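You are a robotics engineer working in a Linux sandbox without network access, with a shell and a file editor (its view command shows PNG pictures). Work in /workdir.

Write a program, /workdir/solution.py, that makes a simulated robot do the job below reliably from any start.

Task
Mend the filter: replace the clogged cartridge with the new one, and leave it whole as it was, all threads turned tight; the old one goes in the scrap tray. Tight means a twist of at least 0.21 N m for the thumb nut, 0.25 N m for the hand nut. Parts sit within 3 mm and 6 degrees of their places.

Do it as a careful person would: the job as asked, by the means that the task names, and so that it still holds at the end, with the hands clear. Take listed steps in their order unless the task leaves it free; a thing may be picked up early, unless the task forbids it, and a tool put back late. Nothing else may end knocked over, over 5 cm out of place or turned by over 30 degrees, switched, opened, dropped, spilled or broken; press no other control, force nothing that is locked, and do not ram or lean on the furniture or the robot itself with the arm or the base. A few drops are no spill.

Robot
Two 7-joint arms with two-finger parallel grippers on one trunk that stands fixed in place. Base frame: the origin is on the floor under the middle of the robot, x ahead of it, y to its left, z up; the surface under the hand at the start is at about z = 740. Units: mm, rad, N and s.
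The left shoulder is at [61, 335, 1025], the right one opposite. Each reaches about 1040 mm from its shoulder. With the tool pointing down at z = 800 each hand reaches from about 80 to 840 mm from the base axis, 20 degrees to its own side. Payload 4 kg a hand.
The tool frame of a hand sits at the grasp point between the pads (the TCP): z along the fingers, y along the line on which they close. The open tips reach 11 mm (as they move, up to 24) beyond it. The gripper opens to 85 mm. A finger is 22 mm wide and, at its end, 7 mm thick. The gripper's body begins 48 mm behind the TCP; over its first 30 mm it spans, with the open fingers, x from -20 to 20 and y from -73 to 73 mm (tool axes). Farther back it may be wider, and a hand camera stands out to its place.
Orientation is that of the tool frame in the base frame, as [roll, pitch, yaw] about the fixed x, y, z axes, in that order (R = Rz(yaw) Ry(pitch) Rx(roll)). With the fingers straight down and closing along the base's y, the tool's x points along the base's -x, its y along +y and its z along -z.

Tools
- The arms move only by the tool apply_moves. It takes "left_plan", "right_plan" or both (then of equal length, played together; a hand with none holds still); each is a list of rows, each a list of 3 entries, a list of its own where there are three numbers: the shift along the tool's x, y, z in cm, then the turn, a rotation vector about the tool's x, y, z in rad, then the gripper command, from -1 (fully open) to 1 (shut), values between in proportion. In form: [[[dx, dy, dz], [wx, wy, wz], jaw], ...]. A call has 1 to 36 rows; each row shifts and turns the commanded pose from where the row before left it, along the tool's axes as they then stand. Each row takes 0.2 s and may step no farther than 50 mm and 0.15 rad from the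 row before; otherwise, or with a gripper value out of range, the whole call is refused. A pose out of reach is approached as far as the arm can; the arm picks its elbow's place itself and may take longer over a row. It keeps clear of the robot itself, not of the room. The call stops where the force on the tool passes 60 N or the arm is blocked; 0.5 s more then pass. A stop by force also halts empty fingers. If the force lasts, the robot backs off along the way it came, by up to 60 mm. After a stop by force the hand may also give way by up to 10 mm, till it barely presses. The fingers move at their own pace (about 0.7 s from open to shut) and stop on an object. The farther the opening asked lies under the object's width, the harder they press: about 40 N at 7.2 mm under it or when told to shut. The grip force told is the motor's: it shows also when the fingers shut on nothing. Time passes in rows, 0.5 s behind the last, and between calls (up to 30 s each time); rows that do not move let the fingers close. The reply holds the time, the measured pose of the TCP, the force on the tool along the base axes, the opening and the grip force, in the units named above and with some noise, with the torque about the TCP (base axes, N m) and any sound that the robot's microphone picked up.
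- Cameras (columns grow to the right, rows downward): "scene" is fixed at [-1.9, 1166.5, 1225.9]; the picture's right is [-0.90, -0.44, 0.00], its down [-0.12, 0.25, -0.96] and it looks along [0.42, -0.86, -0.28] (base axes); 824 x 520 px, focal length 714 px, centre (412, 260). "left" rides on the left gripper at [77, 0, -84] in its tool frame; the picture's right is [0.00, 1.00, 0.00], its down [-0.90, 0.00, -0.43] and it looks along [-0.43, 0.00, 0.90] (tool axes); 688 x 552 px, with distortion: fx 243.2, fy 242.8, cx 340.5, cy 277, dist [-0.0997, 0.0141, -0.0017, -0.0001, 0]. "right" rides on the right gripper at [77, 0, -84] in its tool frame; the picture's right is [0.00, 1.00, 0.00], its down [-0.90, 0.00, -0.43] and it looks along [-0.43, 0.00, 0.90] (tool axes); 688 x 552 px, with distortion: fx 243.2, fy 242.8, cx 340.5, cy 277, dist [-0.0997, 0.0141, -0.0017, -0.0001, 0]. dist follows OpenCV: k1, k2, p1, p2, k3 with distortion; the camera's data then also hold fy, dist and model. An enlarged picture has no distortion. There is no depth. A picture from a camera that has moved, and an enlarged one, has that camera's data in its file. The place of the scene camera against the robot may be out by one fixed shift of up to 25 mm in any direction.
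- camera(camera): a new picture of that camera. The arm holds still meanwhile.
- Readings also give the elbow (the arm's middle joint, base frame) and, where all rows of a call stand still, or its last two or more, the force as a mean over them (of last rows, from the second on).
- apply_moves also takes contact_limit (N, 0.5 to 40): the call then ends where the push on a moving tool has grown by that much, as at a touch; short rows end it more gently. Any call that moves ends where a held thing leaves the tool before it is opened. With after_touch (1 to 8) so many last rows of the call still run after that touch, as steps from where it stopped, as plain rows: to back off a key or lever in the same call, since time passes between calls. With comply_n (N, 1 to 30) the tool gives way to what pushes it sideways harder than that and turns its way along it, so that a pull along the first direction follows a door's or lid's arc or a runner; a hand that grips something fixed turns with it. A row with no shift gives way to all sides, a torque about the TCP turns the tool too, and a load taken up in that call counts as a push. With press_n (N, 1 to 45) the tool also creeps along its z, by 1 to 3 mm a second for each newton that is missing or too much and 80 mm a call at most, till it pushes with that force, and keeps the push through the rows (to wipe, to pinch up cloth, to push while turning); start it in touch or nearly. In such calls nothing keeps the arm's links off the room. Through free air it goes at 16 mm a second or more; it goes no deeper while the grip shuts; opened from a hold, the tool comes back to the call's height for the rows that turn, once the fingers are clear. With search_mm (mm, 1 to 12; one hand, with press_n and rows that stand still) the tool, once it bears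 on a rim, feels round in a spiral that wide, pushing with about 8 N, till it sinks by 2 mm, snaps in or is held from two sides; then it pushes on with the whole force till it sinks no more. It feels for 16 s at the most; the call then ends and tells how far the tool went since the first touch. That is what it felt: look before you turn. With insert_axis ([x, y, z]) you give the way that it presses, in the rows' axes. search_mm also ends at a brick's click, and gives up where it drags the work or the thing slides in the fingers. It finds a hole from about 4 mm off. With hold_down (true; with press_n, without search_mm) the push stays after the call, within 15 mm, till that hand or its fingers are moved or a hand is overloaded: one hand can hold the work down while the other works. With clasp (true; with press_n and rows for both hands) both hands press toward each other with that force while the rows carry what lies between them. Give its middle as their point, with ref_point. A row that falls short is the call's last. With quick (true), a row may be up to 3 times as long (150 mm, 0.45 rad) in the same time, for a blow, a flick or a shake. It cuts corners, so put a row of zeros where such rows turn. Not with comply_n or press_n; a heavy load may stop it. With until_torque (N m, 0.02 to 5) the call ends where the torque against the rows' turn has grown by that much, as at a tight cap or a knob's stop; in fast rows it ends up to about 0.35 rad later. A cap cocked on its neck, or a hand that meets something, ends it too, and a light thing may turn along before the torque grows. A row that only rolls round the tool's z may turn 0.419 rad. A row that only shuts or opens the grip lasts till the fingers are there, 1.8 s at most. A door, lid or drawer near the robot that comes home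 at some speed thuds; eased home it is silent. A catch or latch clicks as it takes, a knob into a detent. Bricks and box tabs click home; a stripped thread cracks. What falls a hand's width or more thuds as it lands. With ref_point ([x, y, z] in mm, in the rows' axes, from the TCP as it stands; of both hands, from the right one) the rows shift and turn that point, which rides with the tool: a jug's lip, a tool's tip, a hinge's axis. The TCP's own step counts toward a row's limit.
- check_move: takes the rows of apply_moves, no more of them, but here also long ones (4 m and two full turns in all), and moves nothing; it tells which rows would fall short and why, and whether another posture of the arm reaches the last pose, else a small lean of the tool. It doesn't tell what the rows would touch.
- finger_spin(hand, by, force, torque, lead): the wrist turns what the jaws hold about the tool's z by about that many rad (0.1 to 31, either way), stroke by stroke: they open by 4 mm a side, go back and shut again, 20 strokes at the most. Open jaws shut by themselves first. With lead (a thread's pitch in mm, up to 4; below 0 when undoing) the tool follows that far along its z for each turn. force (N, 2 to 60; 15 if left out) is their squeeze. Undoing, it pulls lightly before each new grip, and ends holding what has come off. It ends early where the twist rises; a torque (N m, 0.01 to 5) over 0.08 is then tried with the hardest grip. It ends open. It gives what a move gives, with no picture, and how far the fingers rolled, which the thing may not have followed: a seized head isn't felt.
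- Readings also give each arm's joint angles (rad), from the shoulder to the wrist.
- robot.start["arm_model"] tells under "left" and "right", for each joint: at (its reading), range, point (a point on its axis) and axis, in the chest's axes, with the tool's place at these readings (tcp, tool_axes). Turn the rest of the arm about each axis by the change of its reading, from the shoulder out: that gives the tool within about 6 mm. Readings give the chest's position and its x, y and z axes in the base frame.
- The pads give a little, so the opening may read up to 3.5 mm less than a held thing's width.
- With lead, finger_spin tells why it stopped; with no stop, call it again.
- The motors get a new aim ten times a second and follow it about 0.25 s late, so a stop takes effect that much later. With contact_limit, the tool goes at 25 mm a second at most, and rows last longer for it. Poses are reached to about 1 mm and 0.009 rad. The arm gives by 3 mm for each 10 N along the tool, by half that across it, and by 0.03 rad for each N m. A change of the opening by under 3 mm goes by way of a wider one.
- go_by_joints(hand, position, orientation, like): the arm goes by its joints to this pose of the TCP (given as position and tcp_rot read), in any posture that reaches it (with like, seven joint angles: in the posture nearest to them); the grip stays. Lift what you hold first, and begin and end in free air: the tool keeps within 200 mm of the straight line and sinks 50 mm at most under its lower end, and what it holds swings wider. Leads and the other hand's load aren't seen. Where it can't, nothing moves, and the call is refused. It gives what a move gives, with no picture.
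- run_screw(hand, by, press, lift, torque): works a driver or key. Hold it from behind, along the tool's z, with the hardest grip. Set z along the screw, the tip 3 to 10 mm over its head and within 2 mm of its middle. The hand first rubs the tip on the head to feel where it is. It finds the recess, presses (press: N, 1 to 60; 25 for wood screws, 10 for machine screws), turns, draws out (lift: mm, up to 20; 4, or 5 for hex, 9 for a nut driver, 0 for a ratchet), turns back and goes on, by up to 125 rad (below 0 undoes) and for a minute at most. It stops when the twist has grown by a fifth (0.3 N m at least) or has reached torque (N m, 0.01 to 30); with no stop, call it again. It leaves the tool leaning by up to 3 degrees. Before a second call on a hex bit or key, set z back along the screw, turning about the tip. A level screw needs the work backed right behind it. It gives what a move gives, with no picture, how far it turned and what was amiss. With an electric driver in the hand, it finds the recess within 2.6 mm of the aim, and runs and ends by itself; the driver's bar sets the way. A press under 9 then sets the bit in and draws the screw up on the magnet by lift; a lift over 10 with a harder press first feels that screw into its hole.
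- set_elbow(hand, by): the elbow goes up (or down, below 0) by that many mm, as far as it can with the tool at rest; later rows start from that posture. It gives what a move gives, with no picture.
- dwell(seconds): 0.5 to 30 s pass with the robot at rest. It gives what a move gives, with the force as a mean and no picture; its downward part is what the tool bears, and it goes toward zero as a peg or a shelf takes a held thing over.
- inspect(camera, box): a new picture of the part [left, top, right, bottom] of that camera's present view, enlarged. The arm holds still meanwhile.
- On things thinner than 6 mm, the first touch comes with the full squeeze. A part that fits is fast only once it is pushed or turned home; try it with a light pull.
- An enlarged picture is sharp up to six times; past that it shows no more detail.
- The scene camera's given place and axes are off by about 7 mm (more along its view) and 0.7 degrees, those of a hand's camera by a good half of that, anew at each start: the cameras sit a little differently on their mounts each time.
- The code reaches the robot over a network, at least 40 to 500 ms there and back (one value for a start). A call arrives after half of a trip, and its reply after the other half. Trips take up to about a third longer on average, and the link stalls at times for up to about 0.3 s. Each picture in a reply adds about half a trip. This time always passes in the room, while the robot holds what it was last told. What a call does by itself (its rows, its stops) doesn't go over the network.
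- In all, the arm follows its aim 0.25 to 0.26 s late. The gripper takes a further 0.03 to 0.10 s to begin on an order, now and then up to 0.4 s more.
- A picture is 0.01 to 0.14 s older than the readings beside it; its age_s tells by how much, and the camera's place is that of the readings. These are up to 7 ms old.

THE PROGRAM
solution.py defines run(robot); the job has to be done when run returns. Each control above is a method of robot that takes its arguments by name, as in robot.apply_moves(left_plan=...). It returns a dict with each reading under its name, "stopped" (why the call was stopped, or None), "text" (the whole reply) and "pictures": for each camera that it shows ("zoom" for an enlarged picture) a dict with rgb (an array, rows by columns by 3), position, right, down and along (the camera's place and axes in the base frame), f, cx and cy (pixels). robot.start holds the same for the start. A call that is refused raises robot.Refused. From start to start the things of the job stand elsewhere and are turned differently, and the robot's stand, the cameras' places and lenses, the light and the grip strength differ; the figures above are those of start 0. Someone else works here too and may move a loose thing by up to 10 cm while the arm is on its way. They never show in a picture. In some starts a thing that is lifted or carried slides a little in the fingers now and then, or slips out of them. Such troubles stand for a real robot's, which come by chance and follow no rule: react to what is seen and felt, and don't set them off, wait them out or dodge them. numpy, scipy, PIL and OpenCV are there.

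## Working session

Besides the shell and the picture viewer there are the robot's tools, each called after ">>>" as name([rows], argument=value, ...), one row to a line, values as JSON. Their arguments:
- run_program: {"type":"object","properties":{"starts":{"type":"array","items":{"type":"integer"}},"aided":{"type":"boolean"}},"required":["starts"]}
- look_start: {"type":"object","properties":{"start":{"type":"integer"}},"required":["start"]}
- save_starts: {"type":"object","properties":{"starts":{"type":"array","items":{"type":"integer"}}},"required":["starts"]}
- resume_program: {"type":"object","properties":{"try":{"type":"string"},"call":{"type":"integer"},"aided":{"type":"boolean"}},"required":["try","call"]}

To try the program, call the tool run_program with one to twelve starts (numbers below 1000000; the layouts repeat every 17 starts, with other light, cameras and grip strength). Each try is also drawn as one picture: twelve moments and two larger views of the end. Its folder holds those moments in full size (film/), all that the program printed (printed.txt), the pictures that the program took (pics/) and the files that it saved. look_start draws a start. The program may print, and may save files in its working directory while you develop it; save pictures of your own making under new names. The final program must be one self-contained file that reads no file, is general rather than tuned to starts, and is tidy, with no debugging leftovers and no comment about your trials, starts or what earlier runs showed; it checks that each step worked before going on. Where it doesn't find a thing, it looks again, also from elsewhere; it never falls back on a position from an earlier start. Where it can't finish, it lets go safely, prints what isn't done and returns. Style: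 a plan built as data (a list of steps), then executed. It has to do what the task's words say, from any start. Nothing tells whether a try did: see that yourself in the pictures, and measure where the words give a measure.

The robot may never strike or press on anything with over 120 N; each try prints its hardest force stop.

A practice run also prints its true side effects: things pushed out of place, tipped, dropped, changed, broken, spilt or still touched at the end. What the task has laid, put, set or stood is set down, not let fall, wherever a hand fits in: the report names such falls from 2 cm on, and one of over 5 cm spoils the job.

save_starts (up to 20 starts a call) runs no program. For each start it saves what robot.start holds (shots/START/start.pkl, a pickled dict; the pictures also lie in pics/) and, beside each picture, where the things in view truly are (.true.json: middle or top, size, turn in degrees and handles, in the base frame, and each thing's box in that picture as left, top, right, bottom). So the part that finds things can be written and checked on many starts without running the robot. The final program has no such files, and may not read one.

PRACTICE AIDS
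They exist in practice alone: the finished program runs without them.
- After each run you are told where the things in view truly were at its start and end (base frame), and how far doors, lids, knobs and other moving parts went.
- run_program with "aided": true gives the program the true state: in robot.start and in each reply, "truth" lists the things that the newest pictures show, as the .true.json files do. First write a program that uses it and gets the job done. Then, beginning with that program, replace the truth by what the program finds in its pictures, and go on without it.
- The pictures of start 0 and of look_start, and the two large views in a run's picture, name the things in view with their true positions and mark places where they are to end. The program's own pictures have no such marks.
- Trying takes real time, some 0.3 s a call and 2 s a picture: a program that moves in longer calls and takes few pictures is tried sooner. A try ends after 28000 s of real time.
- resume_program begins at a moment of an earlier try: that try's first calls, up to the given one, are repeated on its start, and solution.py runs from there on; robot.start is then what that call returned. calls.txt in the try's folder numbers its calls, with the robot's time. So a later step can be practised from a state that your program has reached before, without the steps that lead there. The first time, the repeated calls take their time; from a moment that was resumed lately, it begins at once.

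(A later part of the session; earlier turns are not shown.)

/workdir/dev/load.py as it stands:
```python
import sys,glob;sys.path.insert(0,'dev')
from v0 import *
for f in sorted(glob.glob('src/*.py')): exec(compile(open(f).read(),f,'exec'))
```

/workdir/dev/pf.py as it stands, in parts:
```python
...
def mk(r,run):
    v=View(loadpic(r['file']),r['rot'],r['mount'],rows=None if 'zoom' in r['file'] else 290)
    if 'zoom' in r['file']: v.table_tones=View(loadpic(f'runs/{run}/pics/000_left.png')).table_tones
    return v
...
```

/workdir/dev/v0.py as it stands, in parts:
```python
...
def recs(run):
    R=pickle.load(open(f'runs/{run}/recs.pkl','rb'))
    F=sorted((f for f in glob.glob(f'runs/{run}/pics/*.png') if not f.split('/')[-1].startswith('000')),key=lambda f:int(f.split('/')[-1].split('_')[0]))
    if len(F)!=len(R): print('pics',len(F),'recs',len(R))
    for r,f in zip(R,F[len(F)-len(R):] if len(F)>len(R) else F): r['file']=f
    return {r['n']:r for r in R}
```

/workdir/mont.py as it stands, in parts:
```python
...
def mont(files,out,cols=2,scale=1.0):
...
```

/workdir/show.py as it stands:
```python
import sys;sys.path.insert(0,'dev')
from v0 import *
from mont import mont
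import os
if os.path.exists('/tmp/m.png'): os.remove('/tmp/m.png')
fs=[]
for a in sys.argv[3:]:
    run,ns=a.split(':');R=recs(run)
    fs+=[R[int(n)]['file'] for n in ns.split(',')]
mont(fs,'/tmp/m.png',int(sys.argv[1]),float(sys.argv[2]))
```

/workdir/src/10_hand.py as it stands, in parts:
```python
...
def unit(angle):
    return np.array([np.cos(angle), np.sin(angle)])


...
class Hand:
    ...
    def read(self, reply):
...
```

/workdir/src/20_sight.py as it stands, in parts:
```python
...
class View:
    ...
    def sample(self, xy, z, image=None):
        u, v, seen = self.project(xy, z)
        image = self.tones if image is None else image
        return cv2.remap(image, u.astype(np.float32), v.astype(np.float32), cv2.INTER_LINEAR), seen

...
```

```bash
cd /workdir && for f in runs/017*/log.txt; do echo == $f; grep -E ' T (filter head|scrap tray|leaflet|instr|build|new cart|filter cover)' $f | awk '{print}' | head -12 | cut -c1-90; done | head -100; ls runs/017_start4
```

```text
== runs/017_start18/log.txt
[0/0]    T filter head [411.0, 195.0, 827.0] yaw -40.0 tilt 0
[0/0]    T new cartridge [466.0, 420.0, 778.0] yaw 25.0 tilt 0
[0/0]    T filter cover [411.0, 195.0, 829.0] yaw -40.0 tilt 0
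[0/0]    T scrap tray [431.0, -91.0, 757.0] yaw -88.0 tilt 0
[357/145]    T filter cover [361.0, 567.0, 803.0] yaw -40.0 tilt 0
[724/296]    T new cartridge [384.0, 219.0, 804.0] yaw -4.0 tilt 0
[1057/431]    T filter cover [411.0, 195.0, 829.0] yaw -40.0 tilt 0
== runs/017_start2/log.txt
[0/0]    T filter head [609.0, 56.0, 827.0] yaw -82.0 tilt 0
[0/0]    T new cartridge [426.0, 284.0, 778.0] yaw 105.0 tilt 0
[0/0]    T filter cover [609.0, 56.0, 829.0] yaw -82.0 tilt 0
[0/0]    T scrap tray [533.0, -257.0, 757.0] yaw -104.0 tilt 0
[355/166]    T filter cover [555.0, 409.0, 803.0] yaw -82.0 tilt 0
[713/331]    T new cartridge [604.0, 91.0, 804.0] yaw 73.0 tilt 0
[1027/463]    T filter cover [533.0, 408.0, 803.0] yaw -84.0 tilt 0
[1110/526]    T filter cover [549.0, 336.0, 803.0] yaw -87.0 tilt 0
[1180/577]    T filter cover [610.0, 56.0, 829.0] yaw -86.0 tilt 0
== runs/017_start20/log.txt
[0/0]    T filter head [392.0, 188.0, 827.0] yaw -100.0 tilt 0
[0/0]    T new cartridge [290.0, 35.0, 778.0] yaw -161.0 tilt 0
[0/0]    T filter cover [392.0, 188.0, 829.0] yaw -100.0 tilt 0
[0/0]    T scrap tray [327.0, -161.0, 757.0] yaw -103.0 tilt 0
[355/145]    T filter cover [382.0, 404.0, 803.0] yaw -100.0 tilt 0
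[727/298]    T new cartridge [398.0, 223.0, 804.0] yaw -124.0 tilt 0
[1066/433]    T filter cover [392.0, 188.0, 829.0] yaw -100.0 tilt 0
== runs/017_start23/log.txt
[0/0]    T filter head [406.0, 129.0, 827.0] yaw -52.0 tilt 0
[0/0]    T new cartridge [298.0, 337.0, 778.0] yaw -105.0 tilt 0
[0/0]    T filter cover [406.0, 129.0, 829.0] yaw -52.0 tilt 0
[0/0]    T scrap tray [374.0, -139.0, 757.0] yaw -75.0 tilt 0
[340/159]    T filter cover [514.0, 310.0, 803.0] yaw -47.0 tilt 0
[694/335]    T new cartridge [358.0, 620.0, 778.0] yaw -20.0 tilt 0
[733/363]    T new cartridge [383.0, 157.0, 804.0] yaw -73.0 tilt 0
[1047/508]    T filter cover [405.0, 129.0, 829.0] yaw -46.0 tilt 0
== runs/017_start27/log.txt
[0/0]    T filter head [440.0, 91.0, 827.0] yaw -115.0 tilt 0
[0/0]    T new cartridge [366.0, 284.0, 778.0] yaw -59.0 tilt 0
[0/0]    T filter cover [440.0, 91.0, 829.0] yaw -115.0 tilt 0
[0/0]    T scrap tray [518.0, -169.0, 757.0] yaw -81.0 tilt 0
[344/143]    T filter cover [494.0, 412.0, 803.0] yaw -115.0 tilt 0
[684/293]    T new cartridge [455.0, 123.0, 804.0] yaw -64.0 tilt 0
[1000/429]    T filter cover [440.0, 91.0, 829.0] yaw -115.0 tilt 0
== runs/017_start30/log.txt
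[0/0]    T filter head [498.0, 30.0, 827.0] yaw -64.0 tilt 0
[0/0]    T new cartridge [464.0, 273.0, 778.0] yaw 20.0 tilt 0
[0/0]    T filter cover [498.0, 30.0, 829.0] yaw -64.0 tilt 0
[0/0]    T scrap tray [511.0, -230.0, 757.0] yaw -108.0 tilt 0
[319/161]    T filter cover [619.0, 366.0, 803.0] yaw -64.0 tilt 0
[635/322]    T new cartridge [482.0, 62.0, 804.0] yaw -6.0 tilt 0
[920/463]    T filter cover [498.0, 29.0, 829.0] yaw -63.0 tilt 0
== runs/017_start33/log.txt
[0/0]    T filter head [424.0, 146.0, 827.0] yaw -103.0 tilt 0
[0/0]    T new cartridge [382.0, 417.0, 778.0] yaw 54.0 tilt 0
[0/0]    T filter cover [424.0, 146.0, 829.0] yaw -103.0 tilt 0
[0/0]    T scrap tray [358.0, -100.0, 757.0] yaw -59.0 tilt 0
[366/160]    T filter cover [454.0, 584.0, 803.0] yaw -99.0 tilt 0
[741/321]    T new cartridge [433.0, 182.0, 804.0] yaw 22.0 tilt 0
[1067/457]    T filter cover [424.0, 147.0, 829.0] yaw -101.0 tilt 0
== runs/017_start4/log.txt
[0/0]    T filter head [355.0, 171.0, 827.0] yaw -55.0 tilt 0
[0/0]    T new cartridge [232.0, 365.0, 778.0] yaw 11.0 tilt 0
[0/0]    T filter cover [355.0, 171.0, 829.0] yaw -55.0 tilt 0
[0/0]    T scrap tray [395.0, -134.0, 757.0] yaw -100.0 tilt 0
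[385/221]    T filter cover [444.0, 378.0, 803.0] yaw -56.0 tilt 0
[694/378]    T new cartridge [346.0, 525.0, 758.0] yaw 128.0 tilt 90
== runs/017_start40/log.txt
[0/0]    T filter head [406.0, 129.0, 827.0] yaw -52.0 tilt 0
[0/0]    T new cartridge [298.0, 337.0, 778.0] yaw -105.0 tilt 0
[0/0]    T filter cover [406.0, 129.0, 829.0] yaw -52.0 tilt 0
[0/0]    T scrap tray [374.0, -139.0, 757.0] yaw -75.0 tilt 0
[318/148]    T filter cover [501.0, 325.0, 803.0] yaw -52.0 tilt 0
[626/291]    T new cartridge [354.0, 653.0, 778.0] yaw -2.0 tilt 0
[661/315]    T new cartridge [383.0, 157.0, 804.0] yaw -58.0 tilt 0
[948/451]    T filter cover [405.0, 128.0, 829.0] yaw -52.0 tilt 0
== runs/017_start41/log.txt
[0/0]    T filter head [489.0, 239.0, 827.0] yaw -87.0 tilt 0
[0/0]    T new cartridge [275.0, 337.0, 778.0] yaw -170.0 tilt 0
[0/0]    T filter cover [489.0, 239.0, 829.0] yaw -87.0 tilt 0
[0/0]    T scrap tray [385.0, -52.0, 757.0] yaw -100.0 tilt 0
[311/152]    T filter cover [426.0, 441.0, 803.0] yaw -87.0 tilt 0
[620/302]    T new cartridge [332.0, 216.0, 778.0] yaw -166.0 tilt 0
[650/326]    T new cartridge [488.0, 274.0, 804.0] yaw 159.0 tilt 0
[926/453]    T filter cover [489.0, 238.0, 829.0] yaw -87.0 tilt 0
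== runs/017_start42/log.txt
[0/0]    T filter head [522.0, 125.0, 827.0] yaw -131.0 tilt 0
[0/0]    T new cartridge [476.0, 337.0, 778.0] yaw 99.0 tilt 0
[0/0]    T filter cover [522.0, 125.0, 829.0] yaw -131.0 tilt 0
[0/0]    T scrap tray [578.0, -160.0, 757.0] yaw -117.0 tilt 0
[312/162]    T filter cover [410.0, -70.0, 803.0] yaw -134.0 tilt 0
[628/329]    T new cartridge [546.0, 152.0, 804.0] yaw 10.0 tilt 0
[914/474]    T filter cover [523.0, 124.0, 829.0] yaw -134.0 tilt 0
== runs/017_start43/log.txt
[0/0]    T filter head [424.0, 110.0, 827.0] yaw -41.0 tilt 0
[0/0]    T new cartridge [390.0, 361.0, 778.0] yaw -46.0 tilt 0
[0/0]    T filter cover [424.0, 110.0, 829.0] yaw -41.0 tilt 0
[0/0]    T scrap tray [438.0, -191.0, 757.0] yaw -87.0 tilt 0
[318/155]    T filter cover [502.0, 503.0, 803.0] yaw -41.0 tilt 0
[640/320]    T new cartridge [398.0, 134.0, 804.0] yaw -55.0 tilt 0
[912/450]    T filter cover [424.0, 109.0, 829.0] yaw -41.0 tilt 0
calls.txt
film
film.png
fine.txt
log.txt
pics
printed.txt
recs.pkl
solution.py
```

```bash
cd /workdir && for s in 2 4; do echo == $s; grep -B3 -A1 'held thing left' runs/017_start$s/fine.txt | cut -c1-170; done; grep -A6 'slipped' runs/017_start4/log.txt | cut -c1-150 | head -40
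```

```text
== 2
[946.2/423] thumb nut [608.6, 55.7, 874.6] foot 109 31.1 20.3 [3.0, -0.8, 0.3] 
[963.9/428] thumb nut [609.3, 55.6, 873.1] foot 107 30.1 18.1 [0.8, 0.1, -0.2] stopped in row 22 (left hand): the torque grew by the amount
[1018.2/458] filter cover [555.9, 409.2, 888.8] foot 15 43.5 33.6 [-0.3, -0.8, -3.2] 
[1020.5/459] filter cover [555.1, 409.1, 1068.0] foot 194 0.0 27.3 [0.5, -0.5, -0.2] stopped in row 5 (left hand): the held thing left the tool; 
[1098.3/518] filter cover [532.4, 408.0, 888.8] foot 15 43.5 33.2 [0.1, -0.3, -1.7] 
[1100.2/519] filter cover [530.4, 406.9, 1067.1] foot 194 43.5 33.6 [-0.5, -0.2, -3.8] 
[1102.5/520] filter cover [576.8, 193.7, 1068.0] foot 194 0.0 26.3 [-0.9, 0.0, 0.0] stopped in row 8 (left hand): the held thing left the tool; 
[1156.7/562] filter cover [548.4, 335.7, 888.2] foot 15 43.5 33.2 [0.5, -0.4, -2.0] 
== 4
[650.3/343] clogged cartridge [395.8, -135.2, 820.5] foot 4 35.6 44.6 [0.4, -0.5, 1.0] stopped in row 13 (left hand): the force on the tool changed
[685.1/372] new cartridge [231.5, 366.0, 830.4] foot 14 35.3 44.9 [0.1, -0.7, -0.7] 
[686.8/373] new cartridge [231.7, 364.9, 1009.0] foot 193 35.3 44.9 [-0.3, -0.4, -1.7] 
[689.0/374] new cartridge [391.3, 560.1, 1008.8] foot 193 0.1 36.1 [0.8, -1.2, -0.3] stopped in row 8 (left hand): the held thing left the tool; 
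[272/120] TROUBLE the sealing washer slipped out of the fingers
[272/120] STEP take_off sealing washer
[276/125] LOST sealing washer hand [ 353.9  171.9 1044.8] 151 truth (array([355., 171., 898.]), 0, -53.0)
[290/141]    see filter cover [354.4 171.7] moved [ 0.3 -0. ] err [-0.6 -0.3] swell 0.00 share 0.90
[290/142]    see sealing washer [354.5 171.6] moved [ 0.3 -0.1] err [-0.5  0.6] swell -0.29 share 0.84
[292/145]    see sealing washer [354.6 171.5] moved [ 0.4 -0.2] err [-0.4  0.5] swell -0.31 share 0.83
[302/152]    see sealing washer [354.3 171.5] moved [-0.1 -0.1] err [-0.7  0.5] swell -0.33 share 0.83
--
[317/162] TROUBLE the sealing washer slipped out of the fingers
[317/162] STEP take_off sealing washer
[322/166]    T sealing washer [563.0, 592.0, 745.0] yaw 1.0 tilt 180
[322/167] LOST sealing washer hand [ 558.   584.7 1044.8] 207 truth (array([563., 592., 745.]), 180, 1.0)
[336/183]    see filter cover [354.4 171.7] moved [ 0.1 -0.1] err [-0.6 -0.3] swell -0.03 share 0.97
[336/184]    see sealing washer NONE
[339/187]    see sealing washer [561. 588.] moved [-0.  3.] err [-2. -4.] swell 0.50 share 0.86
--
[689/374] TROUBLE the new cartridge slipped out of the fingers
[689/374] STEP put_on new cartridge
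[694/378]    T new cartridge [346.0, 525.0, 758.0] yaw 128.0 tilt 90
[694/379] LOST new cartridge hand [ 391.4  560.2 1045.2] 214 truth (array([346., 525., 758.]), 90, 128.0)
[709/394] caps 310.0 -0.53137654 0.13776365 [ 1.5 -1.5]
[709/395]    see carbon cartridge [374.8 141.3] moved [-4.1 -0.6] err [-0.2 -0.7] swell 0.19 share 0.93
[709/396]    see new cartridge NONE
```

```bash
cd /workdir && sed -n 1,200p runs/017_start18/fine.txt | cut -c1-120 | awk 'NR%1==0' | sed -n '30,130p'
```

```text
[456.1/175] thumb nut [411.3, 194.5, 877.1] foot 111 30.9 33.2 [-0.4, 0.1, 3.6] 
[476.4/180] thumb nut [411.6, 194.2, 878.1] foot 112 30.2 23.0 [-1.6, -4.3, 4.8] 
[496.0/184] thumb nut [411.7, 194.2, 878.3] foot 112 30.7 33.3 [-2.0, -4.5, 1.7] 
[516.6/189] thumb nut [411.8, 194.1, 879.9] foot 114 30.1 23.6 [-0.1, -2.5, 1.6] 
[535.9/193] thumb nut [411.3, 194.6, 879.9] foot 114 30.7 33.5 [0.7, -3.7, 3.4] 
[537.6/194] thumb nut [411.2, 194.6, 880.2] foot 114 30.7 33.1 [1.4, -5.2, -0.4] 
[539.4/195] thumb nut [411.7, 196.1, 883.7] foot 118 30.7 33.4 [0.2, 0.1, -1.4] 
[540.5/196] thumb nut [411.8, 196.0, 883.8] foot 118 30.7 33.2 [0.8, 0.5, -0.1] 
[542.1/197] thumb nut [411.5, 195.7, 896.6] foot 131 30.7 33.5 [-0.6, -0.1, -0.6] 
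[543.6/198] thumb nut [411.5, 195.4, 956.7] foot 191 30.7 33.3 [-0.4, 0.2, -0.8] 
[545.7/199] thumb nut [359.6, 399.3, 956.6] foot 191 30.7 33.6 [0.4, 0.1, -0.3] 
[547.8/200] thumb nut [359.5, 400.0, 781.2] foot 15 30.7 33.4 [-0.2, 0.0, -0.5] 
[549.8/201] thumb nut [359.6, 399.1, 764.3] foot -2 30.7 32.2 [0.7, 0.1, 0.0] stopped in row 5 (left hand): the force on
[591.2/221] clamp bar [433.6, 174.9, 874.0] foot 108 24.1 38.6 [0.7, -1.0, -0.6] 
[593.1/222] clamp bar [434.0, 175.6, 958.9] foot 193 24.1 38.3 [0.3, 0.3, -0.3] 
[597.3/223] clamp bar [396.4, 777.1, 958.8] foot 193 24.1 39.1 [0.5, -0.1, -0.3] 
[599.2/224] clamp bar [395.0, 778.1, 784.7] foot 19 24.1 39.0 [0.8, 0.0, -0.9] 
[601.3/225] clamp bar [396.0, 779.0, 769.6] foot 4 24.1 38.7 [0.1, -0.8, 0.1] stopped in row 6 (left hand): the force on
[647.1/250] clogged cartridge [384.1, 218.6, 853.6] foot 38 35.8 38.6 [0.6, 0.7, -0.9] 
[649.7/251] clogged cartridge [384.7, 218.4, 1009.4] foot 193 35.8 39.2 [-0.4, -0.1, -0.2] 
[652.3/252] clogged cartridge [433.0, -91.8, 1008.3] foot 192 35.8 39.3 [0.4, 0.0, -1.1] 
[654.1/253] clogged cartridge [432.7, -91.1, 876.1] foot 60 35.8 38.7 [-0.2, -0.1, -0.2] 
[657.7/254] clogged cartridge [432.7, -91.2, 820.2] foot 4 35.8 39.0 [-0.8, 0.6, -0.9] stopped in row 13 (left hand): th
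[701.4/282] new cartridge [466.6, 421.7, 830.7] foot 15 35.7 39.0 [-1.4, -0.3, -0.1] 
[703.6/283] new cartridge [466.0, 421.6, 1008.6] foot 193 35.4 38.7 [0.6, 0.1, -0.3] 
[706.0/284] new cartridge [383.6, 218.7, 1009.4] foot 193 35.4 38.4 [0.8, -0.7, 0.3] 
[707.3/285] new cartridge [383.6, 218.8, 1009.3] foot 193 35.4 38.7 [-0.1, -0.4, -0.5] 
[710.7/287] new cartridge [383.6, 219.2, 876.2] foot 60 35.4 38.9 [0.8, 1.0, 0.2] 
[712.0/288] new cartridge [384.4, 218.1, 877.6] foot 62 35.4 38.7 [-1.0, -0.6, -0.8] 
[713.4/289] new cartridge [383.5, 218.9, 876.2] foot 60 35.4 38.5 [-1.0, -0.1, -1.2] 
[714.8/290] new cartridge [384.3, 218.1, 877.3] foot 61 35.4 38.2 [-0.3, -0.5, -0.4] 
[716.1/291] new cartridge [383.7, 217.5, 877.0] foot 61 35.4 38.9 [0.1, 0.3, -0.5] 
[717.5/292] new cartridge [383.6, 219.0, 877.1] foot 61 35.4 38.5 [-0.7, -0.3, -0.1] 
[720.3/293] new cartridge [384.4, 218.4, 841.4] foot 25 35.4 38.1 [-0.1, 0.0, 1.0] stopped in row 9 (left hand): the for
[757.8/316] clamp bar [396.3, 778.9, 782.0] foot 16 23.8 38.7 [-0.3, 0.4, -0.2] 
[760.5/317] clamp bar [396.7, 778.5, 959.3] foot 193 23.8 39.0 [0.5, -0.1, -0.1] 
[764.7/318] clamp bar [437.0, 175.3, 958.8] foot 193 23.8 38.9 [0.7, -0.3, 0.5] 
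[766.2/319] clamp bar [436.8, 175.2, 958.3] foot 192 23.8 38.5 [0.0, -0.2, -0.8] 
[768.4/321] clamp bar [434.8, 175.9, 959.3] foot 193 23.8 39.3 [-0.3, -0.1, -0.5] 
[769.7/322] clamp bar [434.0, 176.2, 959.0] foot 193 23.8 38.6 [0.6, -0.2, -1.7] 
[771.8/323] clamp bar [434.1, 176.1, 960.1] foot 194 23.8 38.6 [0.2, 0.1, 0.0] 
[773.2/324] clamp bar [433.4, 175.3, 958.8] foot 193 23.8 38.9 [0.4, 0.6, -0.2] 
[774.6/325] clamp bar [435.1, 175.6, 958.6] foot 193 23.8 38.4 [0.4, -0.4, -0.8] 
[779.9/326] clamp bar [434.8, 175.7, 863.0] foot 97 23.8 38.7 [-0.6, 0.0, 0.3] stopped in row 22 (left hand): the force 
[810.6/346] thumb nut [359.9, 400.3, 781.2] foot 15 30.8 38.9 [0.2, 0.3, -0.8] 
[812.6/347] thumb nut [358.9, 398.1, 958.8] foot 193 30.8 38.6 [0.2, -0.2, -0.7] 
[815.5/348] thumb nut [412.2, 194.3, 958.2] foot 192 30.8 39.1 [-0.5, 0.1, 0.1] 
[817.7/349] thumb nut [412.2, 194.3, 958.2] foot 192 30.8 38.4 [0.8, 0.2, -0.7] 
[819.9/351] thumb nut [411.4, 194.9, 959.1] foot 193 30.8 39.0 [0.1, 0.0, -1.5] 
[821.3/352] thumb nut [412.1, 195.7, 958.7] foot 193 30.8 38.3 [1.1, 0.3, 0.3] 
[825.9/353] thumb nut [412.1, 195.5, 879.7] foot 114 30.8 38.7 [0.0, 0.2, 0.7] stopped in row 18 (left hand): the force 
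[827.0/354] thumb nut [412.1, 195.6, 879.7] foot 114 30.8 38.4 [-0.3, -3.4, -0.2] 
[830.5/355] thumb nut [410.3, 196.2, 878.9] foot 113 30.0 22.8 [-3.8, -0.1, -1.8] 
[831.7/356] thumb nut [410.3, 196.2, 878.9] foot 113 30.0 22.5 [-4.2, 0.4, -0.5] 
[839.8/357] thumb nut [409.5, 194.4, 877.8] foot 112 30.0 23.0 [-3.6, -4.0, -2.3] 
[841.6/358] thumb nut [409.5, 194.4, 877.8] foot 112 30.0 22.6 [-3.1, -5.5, -8.6] 
[842.7/359] thumb nut [409.5, 194.4, 877.8] foot 112 30.0 22.2 [-5.1, -3.5, -1.3] 
[862.3/363] thumb nut [410.8, 194.8, 880.9] foot 115 30.6 34.0 [-3.7, -2.5, 0.2] 
[885.7/370] thumb nut [410.6, 194.7, 878.7] foot 113 30.3 23.2 [-2.5, -3.4, 0.3] 
[904.8/374] thumb nut [411.0, 194.8, 878.5] foot 112 30.8 33.4 [-0.4, -2.8, 0.3] 
[926.4/380] thumb nut [411.4, 194.9, 876.4] foot 110 29.7 23.0 [-2.8, -1.9, -0.4] 
[945.5/384] thumb nut [410.9, 194.9, 876.1] foot 110 30.7 33.0 [-2.9, -1.5, 0.9] 
[965.5/389] thumb nut [411.5, 195.0, 874.8] foot 109 30.1 23.1 [-2.2, -1.5, -0.4] 
[983.4/394] thumb nut [411.7, 194.4, 874.0] foot 108 30.9 33.5 [-0.7, 0.1, -0.5] stopped in row 22 (left hand): the torq
[1033.1/417] filter cover [362.0, 566.5, 888.6] foot 15 43.8 38.7 [0.0, -0.9, -2.2] 
[1035.1/418] filter cover [361.8, 566.7, 1067.0] foot 194 43.8 38.6 [0.1, 0.4, -2.6] 
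[1038.2/419] filter cover [411.7, 195.0, 1067.2] foot 194 43.8 39.0 [-0.7, 0.1, -1.9] 
[1039.6/420] filter cover [412.2, 195.1, 1066.7] foot 193 43.8 38.8 [0.2, -0.3, -1.9] 
[1042.7/422] filter cover [410.9, 194.8, 951.7] foot 78 43.8 39.0 [-0.5, -0.4, -1.9] 
[1044.3/423] filter cover [411.8, 195.5, 951.0] foot 78 43.8 38.6 [0.5, -0.5, -1.4] 
[1045.7/424] filter cover [410.8, 194.4, 951.7] foot 78 43.8 39.2 [-1.2, 0.6, -2.1] 
[1047.0/425] filter cover [411.9, 195.5, 951.2] foot 78 43.8 38.4 [0.3, 0.3, -1.7] 
[1048.3/426] filter cover [411.9, 195.4, 951.4] foot 78 43.8 38.3 [-0.6, -0.6, -1.6] 
[1049.8/427] filter cover [411.0, 194.5, 951.6] foot 78 43.8 38.6 [-0.1, 0.6, -2.2] 
[1053.4/428] filter cover [411.5, 194.6, 899.8] foot 26 43.8 39.1 [0.0, 0.4, -1.7] stopped in row 13 (left hand): the fo
[1079.7/445] sealing washer [590.3, 108.7, 780.3] foot 15 27.8 39.0 [0.2, 0.5, -0.7] 
[1081.6/446] sealing washer [589.9, 107.9, 958.5] foot 193 27.8 38.0 [-0.1, 0.4, -0.3] 
[1084.3/447] sealing washer [411.1, 195.1, 958.2] foot 193 27.8 38.8 [0.4, -0.4, 0.3] 
[1085.8/448] sealing washer [411.7, 194.6, 958.2] foot 193 27.8 38.7 [-0.5, 0.1, 0.5] 
[1088.6/450] sealing washer [411.0, 195.0, 958.1] foot 193 27.8 38.9 [0.6, -0.3, 0.7] 
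[1090.0/451] sealing washer [411.7, 195.8, 958.2] foot 193 27.8 38.7 [0.4, 0.4, 0.0] 
[1091.3/452] sealing washer [411.2, 194.8, 959.1] foot 194 27.8 38.9 [-0.8, -0.4, 0.3] 
[1092.7/453] sealing washer [411.1, 195.1, 958.0] foot 192 27.8 38.9 [0.2, 1.0, -0.4] 
[1094.0/454] sealing washer [412.0, 195.8, 957.9] foot 192 27.8 38.4 [0.5, 0.9, -0.3] 
[1097.0/455] sealing washer [411.6, 195.4, 917.7] foot 152 27.8 39.0 [-0.7, 0.6, 1.1] stopped in row 10 (left hand): the
[1135.0/478] hand nut [515.3, 660.2, 779.8] foot 16 37.9 38.8 [0.0, 0.4, -0.6] 
[1136.9/479] hand nut [515.5, 659.3, 957.5] foot 194 37.9 38.2 [-0.1, -0.1, -0.8] 
[1141.2/480] hand nut [413.2, 196.5, 957.0] foot 193 37.9 38.3 [0.5, 0.5, -0.7] 
[1143.2/481] hand nut [412.3, 195.7, 956.5] foot 192 37.9 38.7 [-0.3, 0.2, -0.5] 
[1145.4/483] hand nut [411.6, 195.0, 957.5] foot 194 37.9 38.4 [-0.4, -0.1, 0.3] 
[1146.7/484] hand nut [410.9, 195.9, 957.6] foot 194 37.9 37.9 [-0.9, 0.3, -0.4] 
[1148.0/485] hand nut [412.2, 195.7, 956.3] foot 192 37.9 38.3 [0.0, -0.1, 0.5] 
[1149.4/486] hand nut [411.4, 195.0, 957.4] foot 193 37.9 38.2 [-0.3, 0.4, 0.6] 
[1150.7/487] hand nut [412.2, 195.7, 957.2] foot 193 37.9 38.7 [0.5, 0.1, -0.5] 
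[1153.0/488] hand nut [411.2, 194.9, 934.0] foot 170 37.9 38.5 [-0.1, 0.5, 0.9] stopped in row 7 (left hand): the force 
[1154.6/489] hand nut [411.2, 195.0, 933.9] foot 170 37.9 24.4 [-2.4, -1.5, 0.1] 
[1156.0/490] hand nut [411.2, 194.9, 933.9] foot 170 37.9 24.1 [-1.0, -2.4, -2.6] 
[1157.2/491] hand nut [411.2, 194.9, 933.9] foot 170 37.9 24.1 [-3.1, -2.0, 1.4] 
[1165.2/492] hand nut [411.3, 194.9, 933.0] foot 169 37.9 23.8 [-2.6, -2.5, 0.4] 
[1166.9/493] hand nut [411.4, 194.9, 933.1] foot 169 37.9 23.9 [-1.0, -3.5, -4.1] 
[1168.1/494] hand nut [411.4, 194.9, 933.0] foot 169 37.9 24.1 [-2.3, -1.4, 0.4] 
```

```bash
cd /workdir && python3 - <<'E'
import glob,re,numpy as np
for f in sorted(glob.glob('runs/01[03679]*/log.txt')):
    last={};held={}
    out=[]
    for l in open(f):
        m=re.match(r'\[(\d+)/(\d+)\]\s+T (held )?([a-z ]+?) \[(.*?)\]',l)
        if not m: continue
        n=m.group(4)
        if m.group(3): continue
        c=np.array([float(x) for x in m.group(5).replace(',',' ').split()])
        if n in last and abs(c[2]-last[n][2])<3 and 15<np.linalg.norm(c-last[n])<115: out.append(f"{n} t={m.group(1)} {last[n]}->{c}")
        last[n]=c
    if out: print(f,out)
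E
cat runs/017_start4/printed.txt | head; cat shots/0/pics/*left*.true.json | head -50
```

```text
runs/013_start11/log.txt ['filter head t=307 [392.  93. 827.]->[398.  66. 827.]', 'carbon cartridge t=307 [405.  59. 804.]->[422.  39. 804.]', 'clamp bar t=307 [392.  93. 841.]->[398.  66. 841.]', 'filter cover t=307 [393.  92. 829.]->[398.  66. 829.]', 'sealing washer t=307 [393.  92. 898.]->[398.  65. 898.]', 'thumb nut t=307 [392.  93. 854.]->[398.  66. 854.]', 'clogged cartridge t=307 [380. 126. 804.]->[374.  93. 804.]']
runs/013_start15/log.txt ['new cartridge t=268 [469. 201. 778.]->[513. 231. 778.]']
runs/013_start9/log.txt ['scrap tray t=414 [ 438. -191.  757.]->[ 450. -208.  757.]']
runs/016_start17/log.txt ['thumb nut t=979 [401. 519. 748.]->[360. 560. 748.]']
runs/016_start25/log.txt ['filter cover t=923 [416. -66. 803.]->[341. -66. 803.]']
runs/017_start2/log.txt ['filter cover t=1027 [555. 409. 803.]->[533. 408. 803.]', 'filter cover t=1110 [533. 408. 803.]->[549. 336. 803.]']
take_off: the sealing washer slipped out of the fingers
take_off: the sealing washer slipped out of the fingers
put_on: the new cartridge slipped out of the fingers
put_on: the hand did not get to [  39.  321. 1095.]: out of reach
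put_on: it found no way there; nothing moved
put_on: it found no way there; nothing moved
put_on: the hand did not get to [  39.  321. 1095.]: out of reach
put_on: the hand did not get to [  39.  321. 1095.]: out of reach
Not done: put_on new cartridge; put_on clamp bar; screw_on thumb nut; put_on filter cover; put_on sealing washer; screw_on hand nut; stand_back
{"time_s": 0.0, "things": [{"name": "filter head", "centre": [454.0, 168.0, 827.0], "size": [206.0, 156.0, 173.0], "yaw": -106.0, "tilt": 0, "foot_top_z": [740.0, 913.0], "box": [118, 138, 246, 265]}, {"name": "new cartridge", "centre": [441.0, 406.0, 778.0], "size": [36.0, 36.0, 77.0], "yaw": 110.0, "tilt": 0, "foot_top_z": [740.0, 817.0], "box": [312, 185, 340, 217]}, {"name": "carbon cartridge", "centre": [444.0, 133.0, 804.0], "size": [36.0, 36.0, 77.0], "yaw": -106.0, "tilt": 0, "foot_top_z": [766.0, 843.0], "box": [111, 193, 167, 216]}, {"name": "clamp bar", "centre": [454.0, 168.0, 841.0], "size": [98.0, 24.0, 10.0], "yaw": -106.0, "tilt": 0, "foot_top_z": [836.0, 846.0], "box": [105, 201, 182, 242]}, {"name": "filter cover", "centre": [454.0, 168.0, 829.0], "size": [123.0, 123.0, 127.0], "yaw": -106.0, "tilt": 0, "foot_top_z": [766.0, 893.0], "box": [78, 167, 215, 275]}, {"name": "sealing washer", "centre": [454.0, 168.0, 898.0], "size": [27.0, 27.0, 10.0], "yaw": -106.0, "tilt": 0, "foot_top_z": [893.0, 903.0], "box": [107, 220, 124, 242]}, {"name": "thumb nut", "centre": [454.0, 168.0, 854.0], "size": [30.0, 30.0, 16.0], "yaw": -106.0, "tilt": 0, "foot_top_z": [846.0, 862.0], "box": [129, 210, 151, 236]}, {"name": "hand nut", "centre": [454.0, 168.0, 913.0], "size": [38.0, 38.0, 20.0], "yaw": -106.0, "tilt": 0, "foot_top_z": [903.0, 923.0], "box": [74, 217, 121, 257]}, {"name": "clogged cartridge", "centre":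 [464.0, 202.0, 804.0], "size": [36.0, 36.0, 77.0], "yaw": -106.0, "tilt": 0, "foot_top_z": [766.0, 843.0], "box": [163, 204, 210, 241]}, {"name": "scrap", "top": [508.0, -101.0, 744.0], "size": [144.0, 114.0], "yaw": -82.0}, {"name": "scrap tray", "centre": [508.0, -101.0, 757.0], "size": [150.0, 120.0, 35.0], "yaw": -82.0, "tilt": 0, "foot_top_z": [740.0, 775.0], "box": [1, 203, 110, 281]}, {"name": "filter leaflet", "centre": [750.0, 246.0, 873.0], "size": [420.0, 193.0, 265.0], "yaw": -95.0, "tilt": 0, "foot_top_z": [740.0, 1005.0], "box": [80, 299, 360, 506]}]}
```

```bash
cd /workdir && cat dev/v0.py mont.py && python3 - <<'E'
exec(open('dev/pf.py').read())
from mont import mont
fs=[]
for s in (0,1,3,5,9,11):
    R=recs(f'019_start{s}')
    for n,r in R.items():
        if 'face' in r: print(s,n,r['face'],r['tilt']); fs.append(r['file'])
mont(fs,'/tmp/m.png',4,0.45)
E
grep -n 'T thumb nut' runs/010_start4/log.txt | head; grep 'see thumb nut' runs/010_start4/log.txt | tail -5
```

```text
import pickle,cv2,json,glob,numpy as np
from PIL import Image
np.set_printoptions(suppress=True,linewidth=200,precision=2)
def proj(pic,P):
    d=np.asarray(P,float)-pic['position'];z=d@pic['along']
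    x,y=d@pic['right']/z,d@pic['down']/z
    r2=x*x+y*y
    if 'dist' in pic:
        k1,k2,p1,p2,k3=pic['dist'];k=1+k1*r2+k2*r2*r2+k3*r2**3
        x,y=x*k+2*p1*x*y+p2*(r2+2*x*x),y*k+p1*(r2+2*y*y)+2*p2*x*y
    return np.where(z>0,pic['cx']+pic['f']*x,-1),pic['cy']+pic.get('fy',pic['f'])*y
def truths(s):
    T={}
    for c in ['scene','left','right']:
        for t in json.load(open(f'shots/{s}/pics/000_{c}.true.json'))['things']: T[t['name']]=t
    return T
def start(s): return pickle.load(open(f'shots/{s}/start.pkl','rb'))
def loadpic(png):
    d=json.load(open(png[:-4]+'.json'));d['rgb']=np.array(Image.open(png).convert('RGB'));return d
def recs(run):
    R=pickle.load(open(f'runs/{run}/recs.pkl','rb'))
    F=sorted((f for f in glob.glob(f'runs/{run}/pics/*.png') if not f.split('/')[-1].startswith('000')),key=lambda f:int(f.split('/')[-1].split('_')[0]))
    if len(F)!=len(R): print('pics',len(F),'recs',len(R))
    for r,f in zip(R,F[len(F)-len(R):] if len(F)>len(R) else F): r['file']=f
    return {r['n']:r for r in R}
import sys
from PIL import Image
def mont(files,out,cols=2,scale=1.0):
    ims=[Image.open(f).convert('RGB') for f in files]
    w=max(i.size[0] for i in ims);h=max(i.size[1] for i in ims)
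    w=int(w*scale);h=int(h*scale)
    rows=(len(ims)+cols-1)//cols
    M=Image.new('RGB',(w*cols,h*rows))
    for k,im in enumerate(ims):
        M.paste(im.resize((int(im.size[0]*scale),int(im.size[1]*scale)),Image.LANCZOS),((k%cols)*w,(k//cols)*h))
    M.save(out)
if __name__=='__main__':
    mont(sys.argv[4:],sys.argv[1],int(sys.argv[2]),float(sys.argv[3]))
1 273 hand nut 0
1 277 hand nut 0
1 371 hand nut 180
1 375 hand nut 180
3 450 hand nut 180
3 454 hand nut 180
9 353 hand nut 0
9 357 hand nut 0
11 360 hand nut 0
11 364 hand nut 0
7:[0/0]    T thumb nut [355.0, 171.0, 854.0] yaw -55.0 tilt 0
70:[417/237]    T thumb nut [448.0, 554.0, 748.0] yaw 15.0 tilt 0
121:[628/389]    T thumb nut [325.0, 609.0, 748.0] yaw 111.0 tilt 180
138:[708/443]    T thumb nut [355.0, 172.0, 855.0] yaw -114.0 tilt 177
[613/377]    see thumb nut [447.8 554.2] moved [-2.2 -0.8] err [-0.2  0.2] swell -0.01 share 0.96
[618/380]    see thumb nut [447.1 553.8] moved [-0.7 -0.4] err [-0.9 -0.2] swell 0.01 share 1.00
[639/400]    see thumb nut [325.  606.5] moved [-2.   6.5] err [-0.  -2.5] swell -0.10 share 0.94
[648/406]    see thumb nut [325.3 610.1] moved [0.3 3.6] err [0.3 1.1] swell -0.22 share 1.00
[665/419]    see thumb nut [351.9 178.8] moved [-1.2  3.1] err [-2.1  3.8] swell -0.82 share 0.86
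```

View /tmp/m.png

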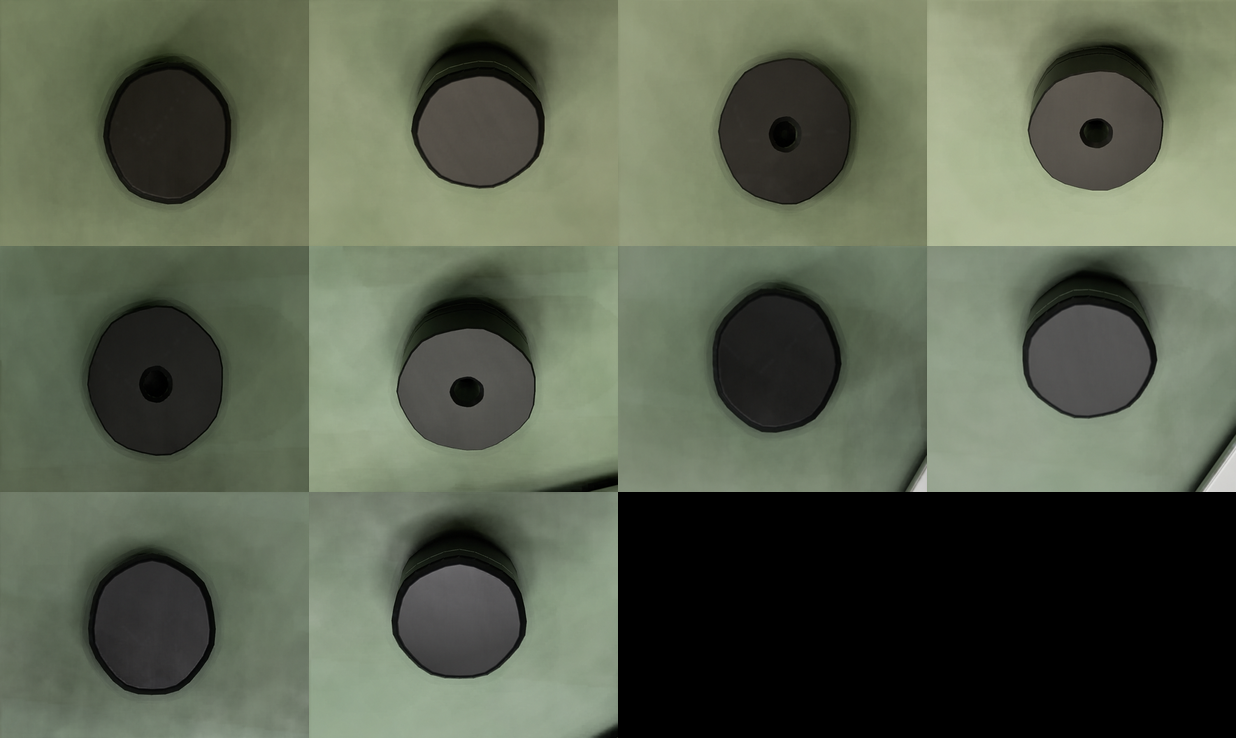

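```bash
cd /workdir && python3 show.py 4 0.45 010_start4:377,380,400,406 017_start4:187,142,145 ; grep 'see sealing washer' runs/017_start4/log.txt | cut -c1-110; grep 'see clamp bar' runs/017_start18/log.txt | cut -c1-110
```

```text
[260/110]    see sealing washer [354.2 171.5] moved [ 0.3 -0. ] err [-0.8  0.5] swell -0.31 share 0.78
[263/113]    see sealing washer [354.  171.8] moved [-0.1  0.3] err [-1.   0.8] swell -0.22 share 1.00
[290/142]    see sealing washer [354.5 171.6] moved [ 0.3 -0.1] err [-0.5  0.6] swell -0.29 share 0.84
[292/145]    see sealing washer [354.6 171.5] moved [ 0.4 -0.2] err [-0.4  0.5] swell -0.31 share 0.83
[302/152]    see sealing washer [354.3 171.5] moved [-0.1 -0.1] err [-0.7  0.5] swell -0.33 share 0.83
[306/155]    see sealing washer [354.2 171.9] moved [-0.1  0.4] err [-0.8  0.9] swell -0.23 share 1.00
[336/184]    see sealing washer NONE
[339/187]    see sealing washer [561. 588.] moved [-0.  3.] err [-2. -4.] swell 0.50 share 0.86
[576/213]    see clamp bar [411.4 195.2] moved [ 0.2 -0.1] err [0.4 0.2] swell -0.05 share 1.00
[582/216]    see clamp bar [411.3 195.3] moved [0.1 0. ] err [0.3 0.3] swell -0.04 share 0.88
[604/228]    see clamp bar [366.2 779.9] moved [ 0.2 -0.1] err [ 0.2 -0.1] swell -0.06 share 0.88
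[740/307]    see clamp bar [366.2 779.9] moved [-2.8 -0.1] err [ 0.2 -0.1] swell -0.05 share 1.00
[748/310]    see clamp bar [366.2 780.1] moved [0.1 0.2] err [0.2 0.1] swell -0.07 share 0.88
[766/320]    see clamp bar [415.8 194.1] moved [ 1.8 -0.6] err [ 1.8 -0.9] swell -0.31 share 0.87
[783/329]    see clamp bar [411.9 195.8] moved [0.3 0.4] err [-0.1  0.8] swell -0.08 share 0.89
```

View /tmp/m.png

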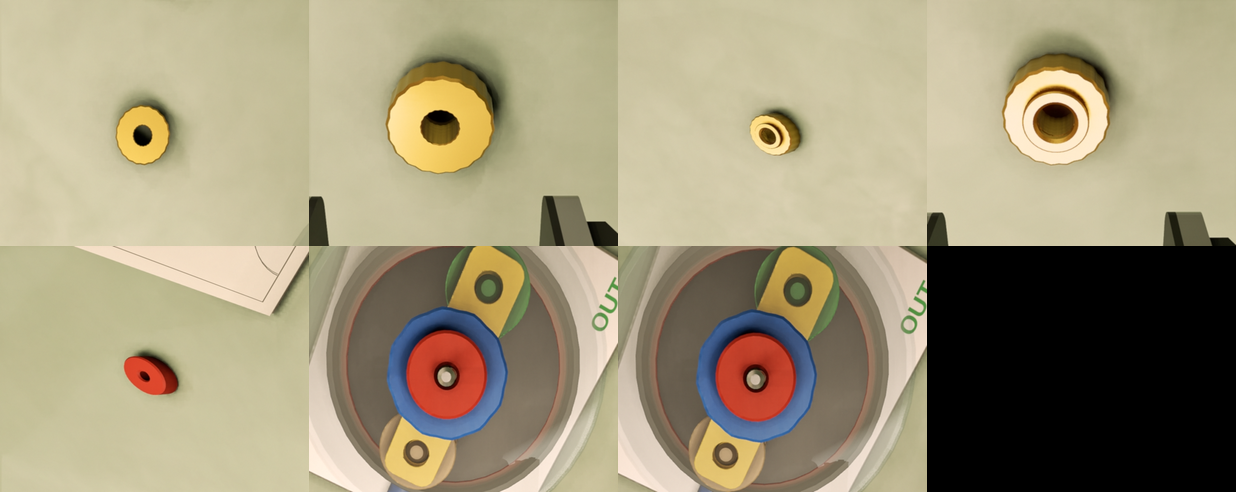

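```bash
cd /workdir && python3 - <<'E'
exec(open('dev/pf.py').read())
def ringness(v,xy,z,R):
    ways=unit(np.linspace(0,math.tau,36,endpoint=False)).T
    t=v.sample(xy+(R+np.arange(-2.5,2.5,0.2))[:,None,None]*ways,z)[0][...,0]
    return np.median(np.ptp(t,axis=0)), np.median(np.abs(np.diff(t,axis=0)).max(axis=0))
for s in (1,3,9,11):
    run=f'019_start{s}';R=recs(run)
    for n,r in R.items():
        if 'face' in r: print(s,n,r['tilt'],np.round(ringness(mk(r,run),r['xy'],760,4.5),3))
run='010_start4';R=recs(run)
for n,xy in ((377,(447.8,554.2)),(380,(447.1,553.8)),(400,(325,606.5)),(406,(325.3,610.1))):
    print(n,np.round(ringness(mk(R[n],run),np.array(xy),756,10),3))
import re
for run in sorted(glob.glob('runs/017*')):
    run=run[5:];R=recs(run);o=[]
    for l in open(f'runs/{run}/log.txt'):
        m=re.match(r'\[\d+/(\d+)\]\s+see (thumb|hand) nut \[(.*?)\]',l)
        if m:
            r=R[int(m.group(1))]
            if r['z']<770: o.append(round(float(ringness(mk(r,run),np.array(m.group(3).split(),float),r['z'],10 if m.group(2)=='thumb' else 4.5)[0]),3))
    print(run,o)
E
```

```text
1 273 0 [0.05 0.02]
1 277 0 [0.03 0.01]
1 371 180 [1.53 0.63]
1 375 180 [1.5  0.72]
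3 450 180 [1.36 0.61]
3 454 180 [1.66 0.82]
9 353 0 [0.06 0.02]
9 357 0 [0.02 0.01]
11 360 0 [0.05 0.02]
11 364 0 [0.05 0.01]
377 [0.01 0.  ]
380 [0.04 0.  ]
400 [1.09 0.22]
406 [0.78 0.37]
017_start18 [0.038, 0.046, 0.021, 0.016, 0.019, 0.053]
017_start2 [0.068, 0.071, 0.042, 0.087, 0.03, 0.047]
017_start20 [0.063, 0.068, 0.027, 0.069, 0.03, 0.038]
017_start23 [0.051, 0.067, 0.027, 0.017, 0.025, 0.05]
017_start27 [0.055, 0.083, 0.03, 0.087, 0.028, 0.026]
017_start30 [0.056, 0.046, 0.02, 0.067, 0.028, 0.048]
017_start33 [0.054, 0.051, 0.027, 0.034, 0.019, 0.021]
017_start4 [0.077, 0.063]
017_start40 [0.06, 0.036, 0.027, 0.042, 0.028, 0.029]
017_start41 [0.059, 0.051, 0.021, 0.03, 0.02, 0.029]
017_start42 [0.078, 0.024, 0.027, 0.03, 0.017, 0.028]
017_start43 [0.071, 0.029, 0.018, 0.024, 0.03, 0.046]
```

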